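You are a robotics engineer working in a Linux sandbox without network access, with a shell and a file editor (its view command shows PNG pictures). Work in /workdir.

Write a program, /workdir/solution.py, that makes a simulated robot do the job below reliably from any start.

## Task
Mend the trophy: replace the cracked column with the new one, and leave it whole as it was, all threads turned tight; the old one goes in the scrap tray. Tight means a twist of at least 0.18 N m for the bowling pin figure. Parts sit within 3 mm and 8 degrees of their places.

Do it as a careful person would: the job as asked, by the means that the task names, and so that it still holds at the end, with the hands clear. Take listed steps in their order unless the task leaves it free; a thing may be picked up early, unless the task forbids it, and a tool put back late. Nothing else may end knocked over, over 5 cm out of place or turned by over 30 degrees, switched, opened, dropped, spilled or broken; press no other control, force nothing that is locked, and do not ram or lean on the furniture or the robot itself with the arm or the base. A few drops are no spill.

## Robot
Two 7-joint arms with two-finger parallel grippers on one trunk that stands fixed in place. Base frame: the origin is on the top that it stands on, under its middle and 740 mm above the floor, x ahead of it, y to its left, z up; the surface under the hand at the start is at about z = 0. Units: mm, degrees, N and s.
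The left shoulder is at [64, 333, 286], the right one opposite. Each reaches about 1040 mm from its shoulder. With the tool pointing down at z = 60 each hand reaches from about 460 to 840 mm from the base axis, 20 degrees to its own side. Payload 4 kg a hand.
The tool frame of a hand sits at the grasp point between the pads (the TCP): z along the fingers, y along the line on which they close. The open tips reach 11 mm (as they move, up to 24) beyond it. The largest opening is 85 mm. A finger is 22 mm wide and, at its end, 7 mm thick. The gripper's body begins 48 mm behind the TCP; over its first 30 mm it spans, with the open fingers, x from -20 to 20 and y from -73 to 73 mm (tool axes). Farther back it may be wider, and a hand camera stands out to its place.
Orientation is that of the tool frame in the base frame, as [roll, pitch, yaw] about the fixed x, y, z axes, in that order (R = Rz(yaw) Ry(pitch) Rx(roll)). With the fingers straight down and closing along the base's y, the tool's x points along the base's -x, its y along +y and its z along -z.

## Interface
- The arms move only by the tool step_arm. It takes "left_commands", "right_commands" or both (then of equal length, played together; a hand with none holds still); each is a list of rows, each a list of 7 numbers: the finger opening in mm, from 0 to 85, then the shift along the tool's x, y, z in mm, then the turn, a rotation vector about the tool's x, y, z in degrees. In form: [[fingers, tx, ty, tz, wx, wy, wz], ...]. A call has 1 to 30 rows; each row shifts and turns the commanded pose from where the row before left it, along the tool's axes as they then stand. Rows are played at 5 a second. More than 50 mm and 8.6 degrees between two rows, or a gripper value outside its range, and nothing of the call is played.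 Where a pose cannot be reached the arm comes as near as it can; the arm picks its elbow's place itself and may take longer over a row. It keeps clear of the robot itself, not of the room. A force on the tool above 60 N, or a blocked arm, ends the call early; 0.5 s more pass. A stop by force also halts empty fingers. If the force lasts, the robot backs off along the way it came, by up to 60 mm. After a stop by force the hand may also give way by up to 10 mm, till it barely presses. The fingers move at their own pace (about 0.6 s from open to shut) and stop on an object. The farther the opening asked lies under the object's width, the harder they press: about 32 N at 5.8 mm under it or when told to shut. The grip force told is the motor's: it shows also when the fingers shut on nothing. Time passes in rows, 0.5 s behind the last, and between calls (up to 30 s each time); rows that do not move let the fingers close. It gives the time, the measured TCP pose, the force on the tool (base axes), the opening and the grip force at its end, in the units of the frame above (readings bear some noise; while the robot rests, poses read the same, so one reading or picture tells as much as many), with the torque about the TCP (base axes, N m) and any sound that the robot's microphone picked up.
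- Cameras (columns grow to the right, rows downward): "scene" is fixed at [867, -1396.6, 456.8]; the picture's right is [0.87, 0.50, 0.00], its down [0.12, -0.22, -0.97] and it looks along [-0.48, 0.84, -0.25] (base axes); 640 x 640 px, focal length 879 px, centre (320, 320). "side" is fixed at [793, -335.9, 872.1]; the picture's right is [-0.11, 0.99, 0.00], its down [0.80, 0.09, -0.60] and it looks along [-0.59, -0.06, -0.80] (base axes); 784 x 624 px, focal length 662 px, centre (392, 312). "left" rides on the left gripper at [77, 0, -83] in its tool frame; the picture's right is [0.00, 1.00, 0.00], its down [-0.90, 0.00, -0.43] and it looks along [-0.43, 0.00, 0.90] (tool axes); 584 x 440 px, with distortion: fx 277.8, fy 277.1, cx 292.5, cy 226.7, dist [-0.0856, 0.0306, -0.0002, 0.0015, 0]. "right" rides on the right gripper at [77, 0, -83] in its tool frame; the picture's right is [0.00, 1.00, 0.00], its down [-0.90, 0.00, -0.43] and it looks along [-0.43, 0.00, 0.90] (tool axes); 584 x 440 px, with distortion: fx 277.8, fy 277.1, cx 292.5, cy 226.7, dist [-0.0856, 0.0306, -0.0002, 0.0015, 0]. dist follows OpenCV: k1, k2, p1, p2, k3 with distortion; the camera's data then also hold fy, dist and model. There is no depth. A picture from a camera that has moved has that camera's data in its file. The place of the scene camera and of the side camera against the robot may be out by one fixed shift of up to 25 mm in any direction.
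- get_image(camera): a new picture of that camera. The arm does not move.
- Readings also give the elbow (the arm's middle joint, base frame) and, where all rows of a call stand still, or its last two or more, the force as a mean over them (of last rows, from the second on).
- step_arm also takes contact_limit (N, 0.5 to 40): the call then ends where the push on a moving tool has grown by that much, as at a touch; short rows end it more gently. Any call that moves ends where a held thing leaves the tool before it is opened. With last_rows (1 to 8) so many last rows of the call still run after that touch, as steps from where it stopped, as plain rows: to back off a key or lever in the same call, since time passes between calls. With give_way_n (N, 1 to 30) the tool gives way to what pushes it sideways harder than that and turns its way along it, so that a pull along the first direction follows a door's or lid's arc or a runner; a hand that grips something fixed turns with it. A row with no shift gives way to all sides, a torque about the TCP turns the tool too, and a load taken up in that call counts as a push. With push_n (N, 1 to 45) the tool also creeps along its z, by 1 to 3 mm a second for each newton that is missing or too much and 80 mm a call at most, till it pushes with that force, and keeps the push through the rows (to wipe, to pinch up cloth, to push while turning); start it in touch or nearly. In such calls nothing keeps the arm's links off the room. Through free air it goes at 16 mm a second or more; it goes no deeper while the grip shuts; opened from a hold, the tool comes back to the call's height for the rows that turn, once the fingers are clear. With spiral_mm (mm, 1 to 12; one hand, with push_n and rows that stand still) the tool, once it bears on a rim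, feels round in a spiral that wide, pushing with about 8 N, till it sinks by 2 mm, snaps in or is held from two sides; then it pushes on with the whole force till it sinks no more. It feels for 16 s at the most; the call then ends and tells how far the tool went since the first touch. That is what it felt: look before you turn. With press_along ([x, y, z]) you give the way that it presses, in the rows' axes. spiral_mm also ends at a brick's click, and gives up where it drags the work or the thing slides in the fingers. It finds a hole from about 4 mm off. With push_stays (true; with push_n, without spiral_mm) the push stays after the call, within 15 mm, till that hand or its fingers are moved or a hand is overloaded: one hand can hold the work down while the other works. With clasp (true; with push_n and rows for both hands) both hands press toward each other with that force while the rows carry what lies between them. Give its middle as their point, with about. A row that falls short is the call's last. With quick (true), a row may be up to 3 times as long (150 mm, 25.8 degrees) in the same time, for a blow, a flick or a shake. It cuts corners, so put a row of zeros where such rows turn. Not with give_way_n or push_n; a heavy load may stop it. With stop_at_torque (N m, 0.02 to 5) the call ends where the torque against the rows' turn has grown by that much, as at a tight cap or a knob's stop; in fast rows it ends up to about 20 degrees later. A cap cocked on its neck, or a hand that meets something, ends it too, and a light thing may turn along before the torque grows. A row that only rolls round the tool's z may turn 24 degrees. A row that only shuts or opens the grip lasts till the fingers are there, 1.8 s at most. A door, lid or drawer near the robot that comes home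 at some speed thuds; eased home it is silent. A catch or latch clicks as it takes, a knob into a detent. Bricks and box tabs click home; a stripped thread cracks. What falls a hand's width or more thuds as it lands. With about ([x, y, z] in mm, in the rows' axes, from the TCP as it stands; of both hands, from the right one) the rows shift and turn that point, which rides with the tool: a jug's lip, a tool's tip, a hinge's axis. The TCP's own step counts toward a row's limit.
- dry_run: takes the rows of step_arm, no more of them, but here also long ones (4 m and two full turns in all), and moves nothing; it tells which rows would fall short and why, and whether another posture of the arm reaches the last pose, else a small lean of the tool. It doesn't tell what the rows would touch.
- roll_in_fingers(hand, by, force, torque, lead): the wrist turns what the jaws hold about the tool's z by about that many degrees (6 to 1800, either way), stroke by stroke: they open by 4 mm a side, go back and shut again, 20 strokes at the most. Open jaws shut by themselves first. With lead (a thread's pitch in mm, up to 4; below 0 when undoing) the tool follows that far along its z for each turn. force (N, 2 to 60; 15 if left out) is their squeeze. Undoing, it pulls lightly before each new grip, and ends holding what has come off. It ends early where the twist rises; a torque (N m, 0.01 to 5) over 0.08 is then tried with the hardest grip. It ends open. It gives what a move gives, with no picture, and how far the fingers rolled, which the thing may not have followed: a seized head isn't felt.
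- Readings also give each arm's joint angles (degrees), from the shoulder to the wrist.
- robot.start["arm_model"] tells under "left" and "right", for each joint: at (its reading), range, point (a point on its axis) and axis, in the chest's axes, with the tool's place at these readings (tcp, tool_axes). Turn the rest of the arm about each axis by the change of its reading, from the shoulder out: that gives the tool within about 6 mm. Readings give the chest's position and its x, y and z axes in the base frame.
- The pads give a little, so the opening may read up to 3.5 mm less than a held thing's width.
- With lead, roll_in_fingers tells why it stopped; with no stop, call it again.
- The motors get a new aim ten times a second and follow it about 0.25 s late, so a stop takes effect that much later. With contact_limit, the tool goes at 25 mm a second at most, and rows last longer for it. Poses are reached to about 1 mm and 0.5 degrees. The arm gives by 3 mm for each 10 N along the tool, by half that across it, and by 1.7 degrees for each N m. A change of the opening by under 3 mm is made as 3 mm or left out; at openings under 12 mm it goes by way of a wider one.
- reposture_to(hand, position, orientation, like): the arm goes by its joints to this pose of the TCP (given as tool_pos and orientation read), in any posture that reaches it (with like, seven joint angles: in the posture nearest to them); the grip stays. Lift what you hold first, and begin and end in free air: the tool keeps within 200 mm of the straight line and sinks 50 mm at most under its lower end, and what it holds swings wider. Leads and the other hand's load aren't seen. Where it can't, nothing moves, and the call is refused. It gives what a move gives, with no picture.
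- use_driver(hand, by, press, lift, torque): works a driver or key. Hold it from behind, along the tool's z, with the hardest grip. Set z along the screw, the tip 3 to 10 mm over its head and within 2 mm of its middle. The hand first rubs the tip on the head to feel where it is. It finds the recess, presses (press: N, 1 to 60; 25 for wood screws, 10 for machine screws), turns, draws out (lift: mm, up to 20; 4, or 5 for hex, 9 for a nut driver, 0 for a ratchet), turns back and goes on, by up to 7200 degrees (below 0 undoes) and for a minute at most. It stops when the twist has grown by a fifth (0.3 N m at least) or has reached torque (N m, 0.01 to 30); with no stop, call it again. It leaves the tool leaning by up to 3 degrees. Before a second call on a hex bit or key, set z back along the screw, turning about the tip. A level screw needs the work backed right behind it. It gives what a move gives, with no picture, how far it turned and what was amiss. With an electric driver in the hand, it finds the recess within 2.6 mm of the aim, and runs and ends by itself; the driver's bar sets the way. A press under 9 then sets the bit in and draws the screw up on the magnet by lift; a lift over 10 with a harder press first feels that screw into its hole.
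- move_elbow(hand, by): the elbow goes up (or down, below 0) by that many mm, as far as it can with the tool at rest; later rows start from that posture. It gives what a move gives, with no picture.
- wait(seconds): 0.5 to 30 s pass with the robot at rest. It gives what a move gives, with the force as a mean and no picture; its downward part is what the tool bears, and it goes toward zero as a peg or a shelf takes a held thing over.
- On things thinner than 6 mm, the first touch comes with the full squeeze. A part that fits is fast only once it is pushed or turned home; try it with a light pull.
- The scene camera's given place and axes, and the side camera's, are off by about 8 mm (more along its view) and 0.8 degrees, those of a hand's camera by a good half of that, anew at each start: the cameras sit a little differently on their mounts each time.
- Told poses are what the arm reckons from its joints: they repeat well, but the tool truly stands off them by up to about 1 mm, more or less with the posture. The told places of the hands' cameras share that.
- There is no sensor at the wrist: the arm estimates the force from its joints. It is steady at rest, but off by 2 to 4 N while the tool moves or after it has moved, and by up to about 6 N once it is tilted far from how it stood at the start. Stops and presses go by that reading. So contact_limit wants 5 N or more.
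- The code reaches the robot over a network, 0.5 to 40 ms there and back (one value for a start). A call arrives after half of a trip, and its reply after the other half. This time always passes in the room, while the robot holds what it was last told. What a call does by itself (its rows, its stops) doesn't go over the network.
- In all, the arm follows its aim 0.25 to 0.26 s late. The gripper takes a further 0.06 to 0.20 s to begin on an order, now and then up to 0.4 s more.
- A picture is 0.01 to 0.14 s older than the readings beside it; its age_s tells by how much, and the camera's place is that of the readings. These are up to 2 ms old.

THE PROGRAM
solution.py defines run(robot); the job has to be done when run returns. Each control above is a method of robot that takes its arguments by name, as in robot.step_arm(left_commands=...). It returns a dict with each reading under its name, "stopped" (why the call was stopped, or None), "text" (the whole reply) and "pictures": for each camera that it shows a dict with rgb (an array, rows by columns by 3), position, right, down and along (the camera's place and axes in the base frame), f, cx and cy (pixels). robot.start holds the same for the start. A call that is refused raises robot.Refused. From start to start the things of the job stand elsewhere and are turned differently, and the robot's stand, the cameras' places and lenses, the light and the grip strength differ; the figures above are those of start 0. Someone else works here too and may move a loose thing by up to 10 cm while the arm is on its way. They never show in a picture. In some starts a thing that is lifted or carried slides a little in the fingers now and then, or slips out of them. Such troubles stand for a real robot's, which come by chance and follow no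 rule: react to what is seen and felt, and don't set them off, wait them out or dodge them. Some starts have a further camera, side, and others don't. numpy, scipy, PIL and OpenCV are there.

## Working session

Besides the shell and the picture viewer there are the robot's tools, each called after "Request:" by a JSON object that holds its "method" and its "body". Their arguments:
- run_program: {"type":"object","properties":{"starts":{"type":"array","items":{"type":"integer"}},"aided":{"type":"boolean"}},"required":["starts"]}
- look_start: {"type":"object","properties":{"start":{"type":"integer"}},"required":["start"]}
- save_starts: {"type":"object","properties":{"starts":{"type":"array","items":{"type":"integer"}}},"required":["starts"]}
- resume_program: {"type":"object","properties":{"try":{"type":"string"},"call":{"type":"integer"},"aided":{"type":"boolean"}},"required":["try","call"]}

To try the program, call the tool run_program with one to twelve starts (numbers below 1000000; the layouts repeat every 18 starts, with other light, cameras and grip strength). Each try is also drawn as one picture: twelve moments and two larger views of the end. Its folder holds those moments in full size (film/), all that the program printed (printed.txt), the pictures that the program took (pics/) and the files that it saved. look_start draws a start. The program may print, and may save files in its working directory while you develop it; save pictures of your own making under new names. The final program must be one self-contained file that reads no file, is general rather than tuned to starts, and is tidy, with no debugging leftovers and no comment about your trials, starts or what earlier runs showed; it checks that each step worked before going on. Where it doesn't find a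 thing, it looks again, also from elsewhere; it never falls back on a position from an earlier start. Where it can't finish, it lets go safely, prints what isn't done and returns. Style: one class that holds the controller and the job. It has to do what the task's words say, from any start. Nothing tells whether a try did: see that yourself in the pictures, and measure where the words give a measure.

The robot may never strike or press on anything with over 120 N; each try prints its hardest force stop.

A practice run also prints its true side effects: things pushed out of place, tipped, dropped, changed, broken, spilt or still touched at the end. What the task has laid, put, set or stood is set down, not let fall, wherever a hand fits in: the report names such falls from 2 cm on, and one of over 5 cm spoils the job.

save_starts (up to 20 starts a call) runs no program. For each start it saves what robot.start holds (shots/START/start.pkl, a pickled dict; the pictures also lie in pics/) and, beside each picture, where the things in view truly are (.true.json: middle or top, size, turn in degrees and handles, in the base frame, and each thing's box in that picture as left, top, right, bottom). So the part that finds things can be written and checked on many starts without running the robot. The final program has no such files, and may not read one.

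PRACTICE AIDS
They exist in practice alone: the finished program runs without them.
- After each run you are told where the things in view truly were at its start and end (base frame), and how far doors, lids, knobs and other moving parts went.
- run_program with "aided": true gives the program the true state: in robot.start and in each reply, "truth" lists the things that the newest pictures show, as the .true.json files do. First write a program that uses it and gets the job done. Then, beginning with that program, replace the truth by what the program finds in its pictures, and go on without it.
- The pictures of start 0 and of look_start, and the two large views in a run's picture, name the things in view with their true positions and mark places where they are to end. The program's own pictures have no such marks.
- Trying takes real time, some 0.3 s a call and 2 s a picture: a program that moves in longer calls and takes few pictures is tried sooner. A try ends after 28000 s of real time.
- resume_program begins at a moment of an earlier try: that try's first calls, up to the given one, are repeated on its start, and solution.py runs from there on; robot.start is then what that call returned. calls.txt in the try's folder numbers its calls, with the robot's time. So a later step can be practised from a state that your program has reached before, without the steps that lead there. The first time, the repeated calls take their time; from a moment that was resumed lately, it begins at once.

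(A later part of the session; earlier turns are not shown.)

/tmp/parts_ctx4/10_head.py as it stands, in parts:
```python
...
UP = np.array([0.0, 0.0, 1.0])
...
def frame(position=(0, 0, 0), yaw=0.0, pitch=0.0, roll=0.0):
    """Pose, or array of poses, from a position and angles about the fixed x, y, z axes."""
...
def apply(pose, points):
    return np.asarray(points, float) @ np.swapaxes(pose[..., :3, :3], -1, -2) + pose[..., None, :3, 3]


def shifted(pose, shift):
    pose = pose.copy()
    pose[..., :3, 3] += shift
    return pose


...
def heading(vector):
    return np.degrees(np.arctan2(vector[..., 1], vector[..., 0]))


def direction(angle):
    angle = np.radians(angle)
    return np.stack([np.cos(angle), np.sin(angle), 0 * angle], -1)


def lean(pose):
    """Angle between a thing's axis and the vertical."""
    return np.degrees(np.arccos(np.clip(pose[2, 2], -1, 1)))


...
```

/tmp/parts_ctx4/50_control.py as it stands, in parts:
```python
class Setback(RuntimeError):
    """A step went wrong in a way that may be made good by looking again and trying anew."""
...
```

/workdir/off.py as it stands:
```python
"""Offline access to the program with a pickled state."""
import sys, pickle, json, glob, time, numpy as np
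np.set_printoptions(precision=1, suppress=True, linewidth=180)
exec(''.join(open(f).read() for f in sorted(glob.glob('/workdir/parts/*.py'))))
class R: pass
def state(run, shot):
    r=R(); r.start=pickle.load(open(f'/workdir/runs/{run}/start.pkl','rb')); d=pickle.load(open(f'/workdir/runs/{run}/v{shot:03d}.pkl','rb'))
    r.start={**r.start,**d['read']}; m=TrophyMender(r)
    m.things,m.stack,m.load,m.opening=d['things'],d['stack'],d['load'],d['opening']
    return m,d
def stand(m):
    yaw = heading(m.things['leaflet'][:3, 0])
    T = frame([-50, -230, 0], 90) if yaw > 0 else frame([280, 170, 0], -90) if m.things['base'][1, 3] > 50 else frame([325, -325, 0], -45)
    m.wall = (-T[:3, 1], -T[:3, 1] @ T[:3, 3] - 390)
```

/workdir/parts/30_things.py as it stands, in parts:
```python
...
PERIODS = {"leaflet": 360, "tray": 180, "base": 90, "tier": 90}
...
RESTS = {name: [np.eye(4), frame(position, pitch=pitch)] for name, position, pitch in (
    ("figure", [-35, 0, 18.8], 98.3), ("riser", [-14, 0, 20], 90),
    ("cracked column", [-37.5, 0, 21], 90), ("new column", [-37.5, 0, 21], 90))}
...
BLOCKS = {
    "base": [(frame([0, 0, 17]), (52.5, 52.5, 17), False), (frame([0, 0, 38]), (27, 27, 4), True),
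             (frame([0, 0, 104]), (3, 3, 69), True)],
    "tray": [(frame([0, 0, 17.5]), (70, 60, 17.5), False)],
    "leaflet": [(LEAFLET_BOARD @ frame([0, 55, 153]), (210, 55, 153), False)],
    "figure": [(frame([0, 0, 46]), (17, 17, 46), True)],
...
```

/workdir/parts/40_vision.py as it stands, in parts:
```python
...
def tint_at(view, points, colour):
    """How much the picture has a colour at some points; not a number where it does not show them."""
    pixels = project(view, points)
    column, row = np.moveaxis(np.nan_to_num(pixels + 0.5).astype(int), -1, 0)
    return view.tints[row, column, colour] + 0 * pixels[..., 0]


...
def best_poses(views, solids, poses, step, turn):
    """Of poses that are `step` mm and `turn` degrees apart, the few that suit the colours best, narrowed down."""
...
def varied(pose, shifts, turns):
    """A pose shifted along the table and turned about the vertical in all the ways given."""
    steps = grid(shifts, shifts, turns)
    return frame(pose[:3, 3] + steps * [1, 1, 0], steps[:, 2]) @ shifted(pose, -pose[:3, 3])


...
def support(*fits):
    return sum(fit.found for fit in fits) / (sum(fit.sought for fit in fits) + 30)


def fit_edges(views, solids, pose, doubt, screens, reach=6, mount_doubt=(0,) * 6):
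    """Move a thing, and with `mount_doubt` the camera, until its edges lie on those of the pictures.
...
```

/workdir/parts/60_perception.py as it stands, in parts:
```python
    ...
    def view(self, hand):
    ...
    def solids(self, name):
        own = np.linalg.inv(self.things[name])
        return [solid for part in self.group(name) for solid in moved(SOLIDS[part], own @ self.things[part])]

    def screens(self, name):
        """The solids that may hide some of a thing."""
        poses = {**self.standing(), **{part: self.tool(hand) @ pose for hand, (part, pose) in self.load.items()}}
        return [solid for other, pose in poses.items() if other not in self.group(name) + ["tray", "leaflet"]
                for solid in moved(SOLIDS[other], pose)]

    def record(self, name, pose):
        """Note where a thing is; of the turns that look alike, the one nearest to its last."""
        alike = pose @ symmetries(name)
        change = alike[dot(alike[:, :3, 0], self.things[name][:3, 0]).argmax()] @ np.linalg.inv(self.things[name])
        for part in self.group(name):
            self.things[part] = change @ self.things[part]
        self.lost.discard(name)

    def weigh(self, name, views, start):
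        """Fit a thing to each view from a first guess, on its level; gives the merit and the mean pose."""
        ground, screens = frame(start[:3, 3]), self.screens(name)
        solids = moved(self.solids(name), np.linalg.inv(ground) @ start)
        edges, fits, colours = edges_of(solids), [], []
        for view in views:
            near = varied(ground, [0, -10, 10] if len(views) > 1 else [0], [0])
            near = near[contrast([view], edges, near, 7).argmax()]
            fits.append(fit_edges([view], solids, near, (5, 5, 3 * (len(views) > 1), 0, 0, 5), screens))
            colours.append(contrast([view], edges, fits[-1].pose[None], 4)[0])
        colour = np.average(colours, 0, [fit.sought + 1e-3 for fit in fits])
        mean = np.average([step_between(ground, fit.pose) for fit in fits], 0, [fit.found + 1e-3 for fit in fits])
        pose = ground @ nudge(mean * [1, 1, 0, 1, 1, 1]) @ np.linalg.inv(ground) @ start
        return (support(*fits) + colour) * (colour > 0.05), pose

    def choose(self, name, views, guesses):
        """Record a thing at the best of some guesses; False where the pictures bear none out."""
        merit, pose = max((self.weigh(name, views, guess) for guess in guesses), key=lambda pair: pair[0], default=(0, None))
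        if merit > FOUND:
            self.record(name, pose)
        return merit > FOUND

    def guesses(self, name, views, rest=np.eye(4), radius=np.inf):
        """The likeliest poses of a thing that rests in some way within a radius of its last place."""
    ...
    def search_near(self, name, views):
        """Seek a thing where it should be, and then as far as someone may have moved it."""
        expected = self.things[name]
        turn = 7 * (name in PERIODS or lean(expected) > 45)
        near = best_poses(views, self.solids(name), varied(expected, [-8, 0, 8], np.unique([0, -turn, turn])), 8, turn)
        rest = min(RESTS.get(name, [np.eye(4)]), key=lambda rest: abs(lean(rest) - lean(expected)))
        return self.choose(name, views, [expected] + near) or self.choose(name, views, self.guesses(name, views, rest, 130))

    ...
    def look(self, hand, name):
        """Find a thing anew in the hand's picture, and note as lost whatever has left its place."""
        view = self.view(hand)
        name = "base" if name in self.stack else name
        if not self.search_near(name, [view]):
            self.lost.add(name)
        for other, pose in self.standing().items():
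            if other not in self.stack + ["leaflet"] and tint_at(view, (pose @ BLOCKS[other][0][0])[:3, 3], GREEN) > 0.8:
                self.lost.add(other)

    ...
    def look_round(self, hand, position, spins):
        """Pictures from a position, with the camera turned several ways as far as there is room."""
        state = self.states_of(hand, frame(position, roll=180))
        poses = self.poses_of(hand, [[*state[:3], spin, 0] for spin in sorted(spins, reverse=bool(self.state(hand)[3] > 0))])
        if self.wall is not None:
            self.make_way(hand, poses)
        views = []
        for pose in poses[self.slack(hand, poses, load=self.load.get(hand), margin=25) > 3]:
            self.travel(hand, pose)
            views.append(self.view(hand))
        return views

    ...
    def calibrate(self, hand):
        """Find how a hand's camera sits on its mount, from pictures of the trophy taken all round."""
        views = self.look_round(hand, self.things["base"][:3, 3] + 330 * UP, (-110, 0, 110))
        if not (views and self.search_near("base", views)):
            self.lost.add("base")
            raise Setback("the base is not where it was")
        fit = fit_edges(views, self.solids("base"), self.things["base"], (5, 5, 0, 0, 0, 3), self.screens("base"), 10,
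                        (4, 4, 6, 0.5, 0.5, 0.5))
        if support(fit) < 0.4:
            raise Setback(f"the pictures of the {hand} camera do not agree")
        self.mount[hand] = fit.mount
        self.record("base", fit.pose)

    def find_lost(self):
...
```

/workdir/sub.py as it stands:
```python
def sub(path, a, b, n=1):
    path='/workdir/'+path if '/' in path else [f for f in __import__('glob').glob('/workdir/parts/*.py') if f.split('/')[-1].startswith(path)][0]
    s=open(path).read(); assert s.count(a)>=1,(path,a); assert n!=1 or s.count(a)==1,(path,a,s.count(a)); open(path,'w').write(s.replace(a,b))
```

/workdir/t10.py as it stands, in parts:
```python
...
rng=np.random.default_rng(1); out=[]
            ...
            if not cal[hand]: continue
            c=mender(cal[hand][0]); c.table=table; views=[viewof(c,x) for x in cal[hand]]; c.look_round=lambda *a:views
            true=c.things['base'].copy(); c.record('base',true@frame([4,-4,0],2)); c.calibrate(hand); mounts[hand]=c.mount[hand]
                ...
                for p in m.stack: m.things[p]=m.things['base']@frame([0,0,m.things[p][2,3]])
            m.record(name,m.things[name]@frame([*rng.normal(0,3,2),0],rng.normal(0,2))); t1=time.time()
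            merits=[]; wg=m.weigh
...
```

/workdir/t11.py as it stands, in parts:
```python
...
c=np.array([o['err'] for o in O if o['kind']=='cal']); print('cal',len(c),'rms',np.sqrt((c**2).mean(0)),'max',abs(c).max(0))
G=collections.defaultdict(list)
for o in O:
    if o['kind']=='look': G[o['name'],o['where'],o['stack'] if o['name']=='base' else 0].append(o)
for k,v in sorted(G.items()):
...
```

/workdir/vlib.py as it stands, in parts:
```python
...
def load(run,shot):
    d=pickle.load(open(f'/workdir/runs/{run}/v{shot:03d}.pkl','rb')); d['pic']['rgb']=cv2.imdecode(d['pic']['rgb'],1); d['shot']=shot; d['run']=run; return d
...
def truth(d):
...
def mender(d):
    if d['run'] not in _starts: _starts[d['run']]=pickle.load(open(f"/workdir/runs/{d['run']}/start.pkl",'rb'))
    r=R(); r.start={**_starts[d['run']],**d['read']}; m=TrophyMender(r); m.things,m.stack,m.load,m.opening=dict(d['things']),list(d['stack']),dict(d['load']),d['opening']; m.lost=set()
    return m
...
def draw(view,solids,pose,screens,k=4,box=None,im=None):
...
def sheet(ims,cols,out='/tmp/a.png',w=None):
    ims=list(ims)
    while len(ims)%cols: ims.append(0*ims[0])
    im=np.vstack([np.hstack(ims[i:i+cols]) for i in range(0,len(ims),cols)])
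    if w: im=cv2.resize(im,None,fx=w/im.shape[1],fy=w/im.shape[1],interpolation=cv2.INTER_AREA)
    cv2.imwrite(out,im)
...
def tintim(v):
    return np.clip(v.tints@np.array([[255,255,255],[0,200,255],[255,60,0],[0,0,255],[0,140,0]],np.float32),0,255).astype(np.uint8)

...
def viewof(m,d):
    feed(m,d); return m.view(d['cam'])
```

View /tmp/a.png

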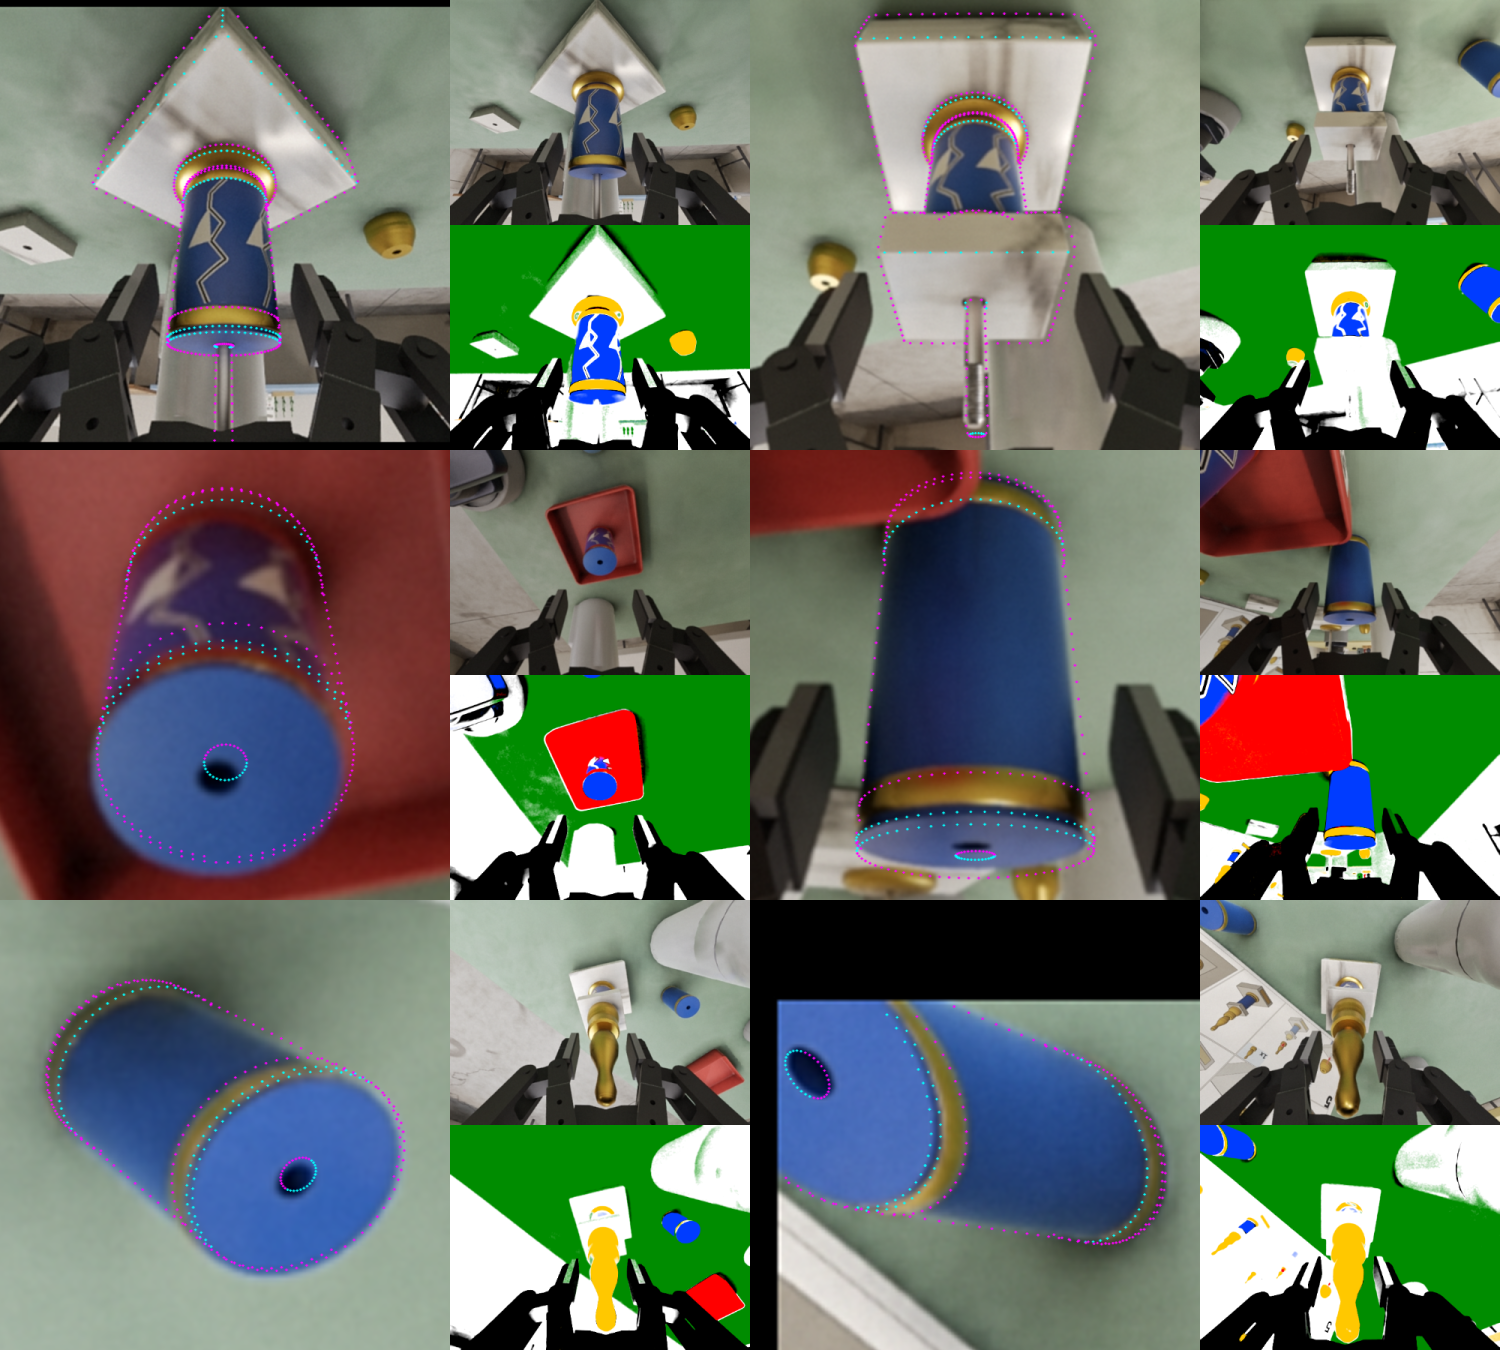

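```bash
cd /workdir; python3 - <<'EOF'
from sub import sub
sub('60','(5, 5, 3 * (len(views) > 1), 0, 0, 5)','(5, 5, 3 if len(views) > 1 else 1, 0, 0, 5)')
sub('60','''            if other not in self.stack + ["leaflet"] and tint_at(view, (pose @ BLOCKS[other][0][0])[:3, 3], GREEN) > 0.8:
''','''            axis = apply(pose, np.outer([0.5, 1, 1.5], BLOCKS[other][0][0][:3, 3]))
            if other not in self.stack + ["leaflet"] and tint_at(view, axis, GREEN).min() > 0.8:
''')
sub('60','''        views = self.look_round(hand, self.things["base"][:3, 3] + 330 * UP, (-110, 0, 110))
        if not (views and self.search_near("base", views)):
            self.lost.add("base")
            raise Setback("the base is not where it was")
        fit = fit_edges(views, self.solids("base"), self.things["base"], (5, 5, 0, 0, 0, 3), self.screens("base"), 10,
                        (4, 4, 6, 0.5, 0.5, 0.5))
        if support(fit) < 0.4:
            raise Setback(f"the pictures of the {hand} camera do not agree")
        self.mount[hand] = fit.mount
        self.record("base", fit.pose)
''','''        views, mount = [], np.eye(4)
        for height, doubt in ((330, 4), (235 if "figure" in self.stack else 200, 3)):
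            views += self.look_round(hand, self.things["base"][:3, 3] + height * UP, (-110, 0, 110))
            seen = [view._replace(pose=view.pose @ mount) for view in views]
            places = [self.things["base"][:3, 3] for view in seen[:3] if self.search_near("base", [view])]
            if not places:
                self.lost.add("base")
                raise Setback("the base is not where it was")
            start = frame(np.mean(places, 0), heading(self.things["base"][:3, 0]))
            fit = fit_edges(seen, self.solids("base"), start, (5, 5, 0, 0, 0, 3), self.screens("base"), 11,
                            (doubt, doubt, 1.3 * doubt, 0.5, 0.5, 0.5))
            if support(fit) < 0.45:
                raise Setback(f"the pictures of the {hand} camera do not agree")
            self.record("base", fit.pose)
            mount = mount @ fit.mount
        self.mount[hand] = mount
''')
sub('60','pictures of the trophy taken all round."""','pictures of the trophy taken all round, far and near."""')
sub('60','margin=25) > 3]','margin=15) > 3]')
sub('t10.py'.join(['./','']),"c.look_round=lambda *a:views","near=[x for x in (load(run,s+i) for i in (0,1,2)) if 'look' in x['where'] and x['cam']==hand and min(x['stack'][-1:] or ['z'])=='figure' and x['read'][hand+'_tool_pos'][2]<230][:1]; batches=[views,[viewof(c,x) for x in near]]; c.look_round=lambda *a:batches.pop(0)")
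sub('./t10.py',"m.record(name,m.things[name]@frame([*rng.normal(0,3,2),0],rng.normal(0,2))); t1=time.time()","far=len(sys.argv)>2; m.record(name,shifted(m.things[name]@frame([*rng.normal(0,3,2),0],rng.normal(0,2)),far*rng.uniform(12,100)*direction(rng.uniform(0,360)))); t1=time.time()\n            if far and 'regrip' in w and rng.random()<0.8: continue")
sub('./t11.py',"for o in O:\n    if o['kind']=='load' and (abs(o['err']).max()>2.5","for o in O:\n    if o['kind']=='load' and (abs(o['err']).max()>3")
EOF
(OMP_NUM_THREADS=1 timeout 570 python3 t10.py 0 > /tmp/o0 2>&1 & OMP_NUM_THREADS=1 timeout 570 python3 t10.py 1 > /tmp/o1 2>&1; wait); cat /tmp/o0 /tmp/o1 | grep -v 's$' | tail -30; python3 t11.py
```

```text
cal 20 rms [0.7 0.6 0.  0.  0.  0.5] max [1.7 1.4 0.  0.  0.  0.9]
('base', 'put', 0) 21 merit [1.23, 1.25, 1.33] mean [-0.1  0.1 -0.1] sd [0.7 0.5 0.4] max [1.7 1.2 0.9] lost 0
('base', 'put', 1) 29 merit [0.9, 0.96, 1.06] mean [-0.2  0.1 -0. ] sd [0.6 0.6 0.4] max [1.6 1.5 0.9] lost 0
('base', 'put', 2) 30 merit [0.89, 0.94, 1.01] mean [-0.2  0.1 -0.1] sd [0.5 0.5 0.4] max [1.2 1.2 0.8] lost 0
('base', 'put', 3) 30 merit [0.93, 0.98, 1.04] mean [ 0.1  0.2 -0.1] sd [0.7 0.6 0.4] max [2.  1.5 0.8] lost 0
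('base', 'put', 4) 15 merit [0.92, 0.96, 1.02] mean [ 0.1  0.1 -0.1] sd [0.6 0.6 0.4] max [1.4 1.1 0.8] lost 0
('base', 'reach_for', 1) 30 merit [0.97, 1.01, 1.06] mean [-0.3  0.1 -0.1] sd [0.7 0.4 0.5] max [2.1 0.8 1.1] lost 0
('base', 'reach_for', 2) 30 merit [0.88, 0.93, 1.03] mean [-0.3  0.  -0. ] sd [0.6 0.3 0.5] max [1.5 0.9 1.1] lost 0
('base', 'reach_for', 3) 30 merit [0.86, 0.98, 1.07] mean [-0.1  0.1 -0.1] sd [0.5 0.4 0.5] max [1.7 0.8 1. ] lost 0
('base', 'reach_for', 4) 62 merit [0.84, 0.97, 1.03] mean [ 0.  -0.1 -0.1] sd [0.7 0.6 0.5] max [1.7 1.7 1. ] lost 0
('base', 'regrip', 4) 376 merit [0.81, 0.96, 1.04] mean [-0.1 -0.1 -0.1] sd [0.6 0.5 0.5] max [2.1 2.1 1.5] lost 0
('cracked column', 'put', 0) 15 merit [0.75, 0.84, 0.92] mean [-0.4 -0.3 -0. ] sd [0.6 0.6 0. ] max [1.3 1.3 0. ] lost 0
('figure', 'put', 0) 16 merit [1.29, 1.32, 1.34] mean [ 0.  -0.2 -0. ] sd [0.6 0.7 0. ] max [1.4 1.2 0. ] lost 0
('figure', 'reach_for', 0) 30 merit [0.86, 0.91, 1.35] mean [ 0.2 -0.2 -0. ] sd [1.1 1.  0. ] max [3.4 3.4 0. ] lost 0
('new column', 'reach_for', 0) 29 merit [0.86, 0.93, 1.13] mean [-0.7 -0.   0. ] sd [1.  0.9 0. ] max [5.2 3.5 0. ] lost 0
('riser', 'put', 0) 15 merit [1.13, 1.24, 1.43] mean [ 0.1 -0.  -0. ] sd [0.6 0.6 0. ] max [1.5 1.2 0. ] lost 0
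('riser', 'reach_for', 0) 33 merit [0.99, 1.16, 1.49] mean [0.3 0.1 0. ] sd [1.2 0.5 0. ] max [5.4 1.3 0. ] lost 0
('tier', 'put', 0) 15 merit [1.41, 1.45, 1.58] mean [-0.  -0.  -0.2] sd [0.6 0.6 0.4] max [1.7 1.3 1. ] lost 0
('tier', 'reach_for', 0) 33 merit [1.35, 1.43, 1.54] mean [-0.1 -0.2 -0.1] sd [0.5 0.7 0.4] max [1.4 1.3 1.4] lost 0
('tray', 'put', 0) 15 merit [1.01, 1.08, 1.14] mean [ 0.5 -0.2  0. ] sd [1.  0.4 0.4] max [3.2 0.8 1. ] lost 0
016_start41 53 figure reach_for 0.91 [ 3.4 -1.8  0. ] -0.0 set()
016_start35 35 tray put 1.39 [3.2 0.4 0. ] 0.9 set()
016_start37 57 riser reach_for 0.99 [5.4 0.6 0. ] 0.0 set()
016_start37 62 figure reach_for 0.86 [-1.2 -3.4  0. ] 0.0 set()
016_start39 37 new column reach_for 0.87 [-5.2  3.5  0. ] 0.0 set()
cracked column 15 sup [0.73, 0.74, 0.79] mean [-0.3  0.2  0.8] sd [0.6 0.5 1.3] max [1.8 1.1 4.2] prior sd [1.2 0.4 2.4] [3.7 0.9 8.7] tilt [0.4 0.7] [0. 1.]
figure 31 sup [0.73, 0.79, 0.84] mean [-0.2  0.2  0.6] sd [0.7 0.6 1. ] max [1.9 1.8 3.3] prior sd [0.9 0.5 1.1] [2.2 1.6 4.8] tilt [0.6 5.4] [0. 6.]
new column 21 sup [0.62, 0.63, 0.84] mean [-0.7 -0.1  1.2] sd [0.9 0.4 1.1] max [2.8 1.3 3.5] prior sd [0.7 0.4 0.6] [1.6 1.1 1.4] tilt [0.4 2.9] [0. 2.]
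riser 30 sup [0.75, 0.79, 0.86] mean [-0.3 -0.   0.7] sd [0.6 0.5 1.1] max [1.8 0.9 3.2] prior sd [0.7 0.4 1. ] [1.7 1.  3.9] tilt [0.5 1. ] [0. 1.]
tier 30 sup [0.54, 0.58, 0.72] mean [-0.6  0.1  0.9] sd [0.7 0.5 1. ] max [1.7 1.2 3.4] prior sd [0.7 0.4 1.5] [1.9 1.  7. ] tilt [0.4 2.5] [0. 3.]
014_start27 33 tier 0.66 [-1.7 -0.3  3.3] [-0.8 -0.5 -0.1] 0.4 0
014_start27 37 cracked column 0.73 [-1.1 -0.1  4.2] [ 0.5 -0.2  0.3] 0.5 1
014_start27 57 figure 0.82 [-1.6  0.4  3.3] [ 0.3  0.6 -0.7] 0.6 0
014_start25 37 cracked column 0.74 [-1.  -0.8  3.4] [-3.7 -0.3 -8.7] 0.5 0
014_start25 44 new column 0.64 [-2.3  0.1  3.5] [-1.6  0.3  1. ] 1.6 1
014_start25 51 tier 0.55 [-1.7 -0.5  3.4] [-0.7  0.1  0.8] 0.0 0
014_start25 56 riser 0.84 [-1.  -0.7  3.2] [-0.5 -0.3  0. ] 0.6 1
014_start25 61 figure 0.87 [-1.9 -0.5  3.1] [ 1.3 -0.2  0.4] 0.6 1
```

```bash
cd /workdir; (OMP_NUM_THREADS=1 timeout 570 python3 t10.py 0 far > /tmp/o0 2>&1 & OMP_NUM_THREADS=1 timeout 570 python3 t10.py 1 far > /tmp/o1 2>&1; wait); cat /tmp/o0 /tmp/o1 | grep -v 's$' | tail -30; python3 t11.py | grep -v sup | grep -v 014_start2[57] | cut -c1-150
```

```text
cal 20 rms [0.7 0.6 0.  0.  0.  0.5] max [1.7 1.4 0.  0.  0.  0.9]
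('base', 'put', 0) 21 merit [0.65, 1.23, 1.33] mean [ 0.3 -0.  -0.1] sd [1.8 0.5 0.4] max [7.7 1.1 0.9] lost 0
('base', 'put', 1) 29 merit [0.43, 0.95, 1.05] mean [ 2.1 -4.1 -0. ] sd [16.8 17.8  0.5] max [88.7 94.   0.9] lost 1
('base', 'put', 2) 30 merit [0.61, 0.93, 1.01] mean [-0.4  0.1 -0.1] sd [1.5 0.5 0.4] max [8.  1.2 0.9] lost 0
('base', 'put', 3) 30 merit [0.93, 0.98, 1.03] mean [ 0.1  0.2 -0.1] sd [0.7 0.6 0.4] max [2.1 1.5 0.7] lost 0
('base', 'put', 4) 15 merit [0.9, 0.96, 1.02] mean [ 0.1  0.1 -0.1] sd [0.6 0.6 0.4] max [1.4 1.1 0.8] lost 0
('base', 'reach_for', 1) 30 merit [0.58, 0.8, 1.05] mean [-1.1  0.2 -0.8] sd [3.7 0.8 3.7] max [19.6  4.1 20.3] lost 1
('base', 'reach_for', 2) 30 merit [0.49, 0.91, 1.02] mean [1.5 2.7 0.1] sd [10.1 14.5  0.8] max [55.7 80.9  4. ] lost 1
('base', 'reach_for', 3) 30 merit [0.87, 0.97, 1.07] mean [-0.1  0.1 -0.1] sd [0.5 0.4 0.5] max [1.7 0.8 1. ] lost 0
('base', 'reach_for', 4) 62 merit [0.4, 0.96, 1.03] mean [-0.7 -0.1 -0.5] sd [5.6 0.7 3.4] max [43.9  1.7 26.6] lost 1
('base', 'regrip', 4) 72 merit [0.45, 0.95, 1.01] mean [ 0.2 -0.2  0.7] sd [2.7 1.4 4.9] max [22.6 11.4 31.1] lost 1
('cracked column', 'put', 0) 15 merit [0.63, 0.79, 0.9] mean [-0.6 -0.3  0. ] sd [0.8 0.6 0. ] max [2.6 1.3 0. ] lost 0
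('figure', 'put', 0) 16 merit [0.67, 1.31, 1.34] mean [ 0.6 -0.4  0. ] sd [2.4 0.7 0. ] max [9.6 1.2 0. ] lost 0
('figure', 'reach_for', 0) 30 merit [0.6, 0.85, 1.34] mean [-0.9 -0.   0. ] sd [13.1  0.7  0. ] max [67.6  2.7  0. ] lost 0
('new column', 'reach_for', 0) 29 merit [0.71, 0.91, 1.1] mean [-0.9  0.  -0. ] sd [1.7 0.9 0. ] max [8.1 3.5 0. ] lost 0
('riser', 'put', 0) 15 merit [1.14, 1.23, 1.42] mean [ 0.1 -0.   0. ] sd [0.6 0.6 0. ] max [1.5 1.2 0. ] lost 0
('riser', 'reach_for', 0) 33 merit [1.14, 1.17, 1.49] mean [ 0.1  0.  -0. ] sd [0.7 0.4 0. ] max [1.8 1.3 0. ] lost 0
('tier', 'put', 0) 15 merit [1.41, 1.45, 1.56] mean [-0.  -0.  -0.2] sd [0.6 0.6 0.4] max [1.6 1.3 1.1] lost 0
('tier', 'reach_for', 0) 33 merit [0.62, 0.87, 1.5] mean [ 0.3 -0.1  0.1] sd [1.7 1.8 1.1] max [7.3 7.  5.8] lost 0
('tray', 'put', 0) 15 merit [0.6, 0.69, 1.13] mean [8.  0.5 5.9] sd [21.4  4.5 22.4] max [81.1 12.3 89.6] lost 0
016_start30 42 tier reach_for 0.62 [-0.1  7.   0. ] 0.8 set()
016_start30 43 tier reach_for 0.74 [7.3 0.4 0. ] -1.3 set()
016_start32 35 tray put 0.87 [24.  -6.2  0. ] 0.1 set()
016_start32 43 tier reach_for 0.66 [5.9 0.4 0. ] 5.8 set()
016_start34 43 base put 0.43 [-20.3 -94.    0. ] 0.5 {'base'}
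016_start36 57 figure reach_for 0.74 [17.6  0.6  0. ] -0.0 set()
016_start38 35 tray put 1.14 [ 3.6 -0.9  0. ] -0.4 set()
016_start41 32 base reach_for 0.82 [-0.1 -0.4  0. ] -20.3 set()
016_start41 33 base reach_for 0.62 [-7.   0.6  0. ] -0.4 set()
016_start41 41 base put 0.6 [ 88.7 -29.7   0. ] -0.9 set()
016_start41 58 base reach_for 0.4 [-43.9  -1.6   0. ] -0.2 {'base'}
014_start22 27 figure put 0.67 [ 9.6 -1.2  0. ] -0.0 set()
016_start31 36 base reach_for 0.62 [-0.6  4.1  0. ] -0.3 set()
016_start31 60 figure reach_for 0.6 [-67.6  -1.3   0. ] 0.0 set()
016_start33 29 base reach_for 0.49 [55.7 80.9  0. ] 4.0 {'base'}
016_start33 35 tray put 0.6 [-16.2   9.1   0. ] 0.4 set()
016_start33 40 base put 0.65 [ 7.7 -0.6  0. ] 0.8 set()
016_start33 57 base reach_for 0.64 [-0.1  0.1  0. ] -26.6 set()
016_start33 60 base regrip 0.7 [0.  0.2 0. ] 31.1 set()
016_start33 67 base regrip 0.67 [-0.1  0.3  0. ] 27.6 set()
016_start35 35 tray put 0.68 [81.1  1.4  0. ] 0.9 set()
016_start37 51 base put 0.61 [-8.  -0.4  0. ] 0.6 set()
016_start39 35 tray put 0.87 [19.8 -5.2  0. ] 0.0 set()
016_start39 37 new column reach_for 0.87 [-5.2  3.5  0. ] 0.0 set()
016_start39 61 figure reach_for 0.68 [17.   0.7  0. ] -0.0 set()
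016_start42 38 new column reach_for 0.71 [-8.1  1.   0. ] -0.0 set()
016_start42 43 tier reach_for 0.74 [-0.5 -6.3  0. ] -0.8 set()
```

```bash
cd /workdir; python3 - <<'EOF'
from sub import sub
sub('40','FOUND = 0.6                 # what the share of edges borne out and the contrast of colours must add up to',
 'FOUND, SURE = 0.65, 0.92    # merits of a match: the share of its edges borne out plus the contrast of its colours')
sub('40','Table = namedtuple','Match = namedtuple("Match", "merit pose")\nTable = namedtuple')
sub('60','''        return (support(*fits) + colour) * (colour > 0.05), pose
''','''        return Match((support(*fits) + colour) * (colour > 0.05), pose)
''')
sub('60','on its level; gives the merit and the mean pose."""','keeping it on its level."""')
sub('60','''    def choose(self, name, views, guesses):
        """Record a thing at the best of some guesses; False where the pictures bear none out."""
        merit, pose = max((self.weigh(name, views, guess) for guess in guesses), key=lambda pair: pair[0], default=(0, None))
        if merit > FOUND:
            self.record(name, pose)
        return merit > FOUND
''','''    def match(self, name, views, guesses):
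        """The best of some guesses, or a better pose close by."""
        best = finest(self.weigh(name, views, guess) for guess in guesses)
        turn = 7 * (name in PERIODS or lean(best.pose) > 45)
        near = varied(best.pose, [-8, 0, 8], np.unique(turn * np.arange(-6, 7)))
        near = [best.pose] + best_poses(views, self.solids(name), near, 8, turn)
        return finest([best] + [self.weigh(name, views, guess) for guess in near])

    def accept(self, name, match):
        if match.merit > FOUND:
            self.record(name, match.pose)
        return match.merit > FOUND
''')
sub('40','def fit_edges(','''def finest(matches):
    return max(matches, key=lambda match: match.merit, default=Match(0, np.eye(4)))


def fit_edges(''')
sub('60','''        step, turn = {"leaflet": (40, 12), "tray": (20, 18), "base": (20, 18)}.get(name, (10, 18))
''','''        step, turn = (40, 12) if name == "leaflet" else (20 if name in ("tray", "base") and radius > 200 else 10, 18)
''')
sub('60','''        turn = 7 * (name in PERIODS or lean(expected) > 45)
        near = best_poses(views, self.solids(name), varied(expected, [-8, 0, 8], np.unique([0, -turn, turn])), 8, turn)
        rest = min(RESTS.get(name, [np.eye(4)]), key=lambda rest: abs(lean(rest) - lean(expected)))
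        return self.choose(name, views, [expected] + near) or self.choose(name, views, self.guesses(name, views, rest, 130))
''','''        best = self.match(name, views, [expected])
        if best.merit < SURE:
            rest = min(RESTS.get(name, [np.eye(4)]), key=lambda rest: abs(lean(rest) - lean(expected)))
            best = finest([best, self.match(name, views, self.guesses(name, views, rest, 130))])
        return self.accept(name, best)
''')
sub('60','found = self.choose(name, views, guesses)','found = self.accept(name, self.match(name, views, guesses))')
sub('60','self.choose(name, views, self.guesses(name, views))','self.accept(name, self.match(name, views, self.guesses(name, views)))')
EOF
(OMP_NUM_THREADS=1 timeout 570 python3 t10.py 0 far > /tmp/o0 2>&1 & OMP_NUM_THREADS=1 timeout 570 python3 t10.py 1 far > /tmp/o1 2>&1; wait); cat /tmp/o0 /tmp/o1 | tail -4; python3 t11.py | grep -v sup | grep -v 014_start2[57] | cut -c1-150
```

```text
016_start39 89s
016_start42 71s
014_start25 86s
014_start19 29s
cal 20 rms [0.7 0.6 0.  0.  0.  0.5] max [1.8 1.4 0.  0.  0.  0.9]
('base', 'put', 0) 21 merit [1.12, 1.23, 1.33] mean [ 0.1  0.  -0.1] sd [1.1 0.5 0.5] max [3.5 1.1 0.9] lost 0
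('base', 'put', 1) 29 merit [0.43, 0.95, 1.06] mean [ 2.1 -4.1 -0. ] sd [16.8 17.8  0.5] max [88.7 94.   0.9] lost 1
('base', 'put', 2) 30 merit [0.89, 0.93, 1.01] mean [-0.2  0.1 -0.1] sd [0.5 0.5 0.4] max [1.3 1.2 0.9] lost 0
('base', 'put', 3) 30 merit [0.94, 0.98, 1.04] mean [ 0.1  0.2 -0.1] sd [0.7 0.6 0.4] max [2.1 1.5 0.8] lost 0
('base', 'put', 4) 15 merit [0.91, 0.96, 1.02] mean [ 0.1  0.1 -0.1] sd [0.6 0.6 0.4] max [1.4 1.1 0.8] lost 0
('base', 'reach_for', 1) 30 merit [0.62, 0.99, 1.06] mean [-0.5  0.1 -0.8] sd [1.4 0.4 3.7] max [ 7.   0.8 20.3] lost 0
('base', 'reach_for', 2) 30 merit [0.87, 0.93, 1.03] mean [-0.3 -0.  -0. ] sd [0.6 0.3 0.5] max [1.5 0.9 1.1] lost 0
('base', 'reach_for', 3) 30 merit [0.87, 0.97, 1.07] mean [-0.1  0.1 -0.1] sd [0.5 0.4 0.5] max [1.7 0.8 1. ] lost 0
('base', 'reach_for', 4) 62 merit [0.4, 0.97, 1.03] mean [-0.7 -0.1 -0.1] sd [5.6 0.7 0.5] max [43.9  1.7  1. ] lost 1
('base', 'regrip', 4) 72 merit [0.83, 0.96, 1.02] mean [-0.1 -0.  -0.1] sd [0.6 0.5 0.5] max [2.1 2.1 1. ] lost 0
('cracked column', 'put', 0) 15 merit [0.63, 0.79, 0.91] mean [-0.6 -0.3  0. ] sd [0.8 0.6 0. ] max [2.6 1.3 0. ] lost 0
('figure', 'put', 0) 16 merit [0.67, 1.32, 1.34] mean [ 0.6 -0.4  0. ] sd [2.4 0.7 0. ] max [9.6 1.2 0. ] lost 0
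('figure', 'reach_for', 0) 30 merit [0.74, 1.26, 1.35] mean [ 0.7 -0.   0. ] sd [3.2 0.7 0. ] max [17.6  2.7  0. ] lost 0
('new column', 'reach_for', 0) 29 merit [0.89, 0.91, 1.1] mean [-0.7 -0.  -0. ] sd [1.  0.9 0. ] max [5.2 3.5 0. ] lost 0
('riser', 'put', 0) 15 merit [1.14, 1.24, 1.42] mean [ 0.1 -0.   0. ] sd [0.6 0.6 0. ] max [1.5 1.2 0. ] lost 0
('riser', 'reach_for', 0) 33 merit [1.14, 1.17, 1.49] mean [0.1 0.  0. ] sd [0.7 0.4 0. ] max [1.8 1.3 0. ] lost 0
('tier', 'put', 0) 15 merit [1.42, 1.45, 1.56] mean [-0.  -0.  -0.2] sd [0.6 0.6 0.4] max [1.6 1.3 1.1] lost 0
('tier', 'reach_for', 0) 33 merit [0.62, 1.38, 1.51] mean [0.3 0.1 0.1] sd [1.7 1.4 1.1] max [7.3 7.  5.8] lost 0
('tray', 'put', 0) 15 merit [0.7, 0.91, 1.14] mean [2.7 0.2 5.8] sd [ 6.   3.6 22.4] max [24.  12.3 89.6] lost 0
016_start30 42 tier reach_for 0.62 [-0.1  7.   0. ] 0.8 set()
016_start30 43 tier reach_for 0.74 [7.3 0.4 0. ] -1.3 set()
016_start32 35 tray put 0.87 [24.  -6.2  0. ] 0.1 set()
016_start32 43 tier reach_for 0.66 [5.9 0.4 0. ] 5.8 set()
016_start34 43 base put 0.43 [-20.3 -94.    0. ] 0.5 {'base'}
016_start36 57 figure reach_for 0.74 [17.6  0.6  0. ] -0.0 set()
016_start38 35 tray put 1.14 [ 3.6 -0.9  0. ] -0.4 set()
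016_start41 32 base reach_for 0.82 [-0.1 -0.4  0. ] -20.3 set()
016_start41 33 base reach_for 0.62 [-7.   0.6  0. ] -0.4 set()
016_start41 41 base put 0.6 [ 88.7 -29.7   0. ] -0.9 set()
016_start41 58 base reach_for 0.4 [-43.9  -1.6   0. ] -0.2 {'base'}
014_start22 27 figure put 0.67 [ 9.6 -1.2  0. ] -0.0 set()
016_start33 40 base put 1.12 [3.5 0.4 0. ] 0.9 set()
016_start35 35 tray put 1.36 [3.1 0.4 0. ] 0.8 set()
016_start39 37 new column reach_for 0.89 [-5.2  3.5  0. ] -0.0 set()
```

```bash
cd /workdir; cat /tmp/o0; ls -la /tmp/t10_*.pkl; cat > t16.py <<'EOF'
from vlib import *
ims=[]
for run,s,name in (('016_start39',37,'new column'),('016_start33',40,'base'),('016_start35',35,'tray')):
    d=load(run,s); m=mender(d); m.mount={d['cam']:pickle.load(open('mounts.pkl','rb')).get((run,d['cam']),np.eye(4))}; v=viewof(m,d); T=truth(d)
    p=T.get(name,m.things[name])
    ims.append(draw(v,m.solids(name),p,m.screens(name)))
    ims.append(cv2.resize(np.vstack([v.rgb[...,::-1].astype(np.uint8),tintim(v)]),(400,600)))
sheet([np.hstack(ims[i:i+2]) for i in range(0,6,2)],3,w=1700)
EOF
OMP_NUM_THREADS=1 timeout 100 python3 t16.py
```

```text
016_start30 69s
016_start32 61s
016_start34 83s
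016_start36 75s
016_start38 72s
016_start41 68s
014_start22 74s
-rw-r--r-- 1 agent agent 66456 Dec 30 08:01 /tmp/t10_0.pkl
-rw-r--r-- 1 agent agent 63263 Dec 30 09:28 /tmp/t10_1.pkl
```

View /tmp/a.png

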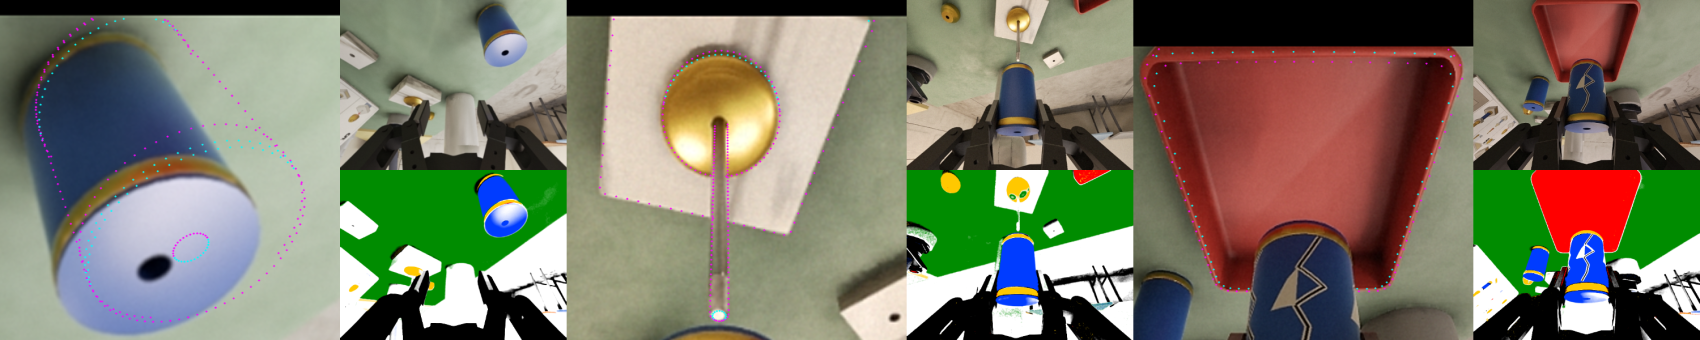

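```bash
cd /workdir; grep -l "slipped" runs/01[456]*/log.txt; for f in $(grep -l "slipped" runs/01[456]*/log.txt); do grep -B3 -A3 "slipped" $f | cut -c1-330; done; grep -ho "'stopped': '[^']*'" runs/01[456]*/log.txt | sed 's/[0-9.]\+/N/g' | sort | uniq -c
```

```text
runs/016_start37/log.txt
  #188 step_a r n1  t308/632 [ 185.6 -470.5   25.2] st [-11.5 -20.2] F [ 1.  -1.5  1.8] Mz 0.3 gap 55.9 28.5 elb 73 
  #189 step_a r n5 contact_limit=6 t309/634 [ 185.8 -471.1   33.5] st [-11.4 -20.2] F [ 0.  -0.1 -1.4] Mz 0.12 gap 55.9 27.8 elb 75 
  #190 step_a r n3 contact_limit=8 t312/637 [ 185.5 -470.7   79.6] st [-11.7 -19.9] F [ 0.3 -1.2 -0.3] Mz 0.07 gap 14.0 2.8 elb 74 {'stopped': 'stopped in row 3 (right hand): the held thing left the tool; the commanded pose is now the measured one', 'stopped in row 3 (right hand)': 'the held thing left the tool; the commanded po
Trying again: the tier has slipped out of the right hand.
  #191 get_im s n0  v044
  #192 get_im l n0  v045
  #193 get_im r n0  v046
      1 'stopped': 'stopped in row N (right hand): the held thing left the tool; the commanded pose is now the measured one'
     27 'stopped': 'the twist at the wrist rose to the torque asked for'
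```

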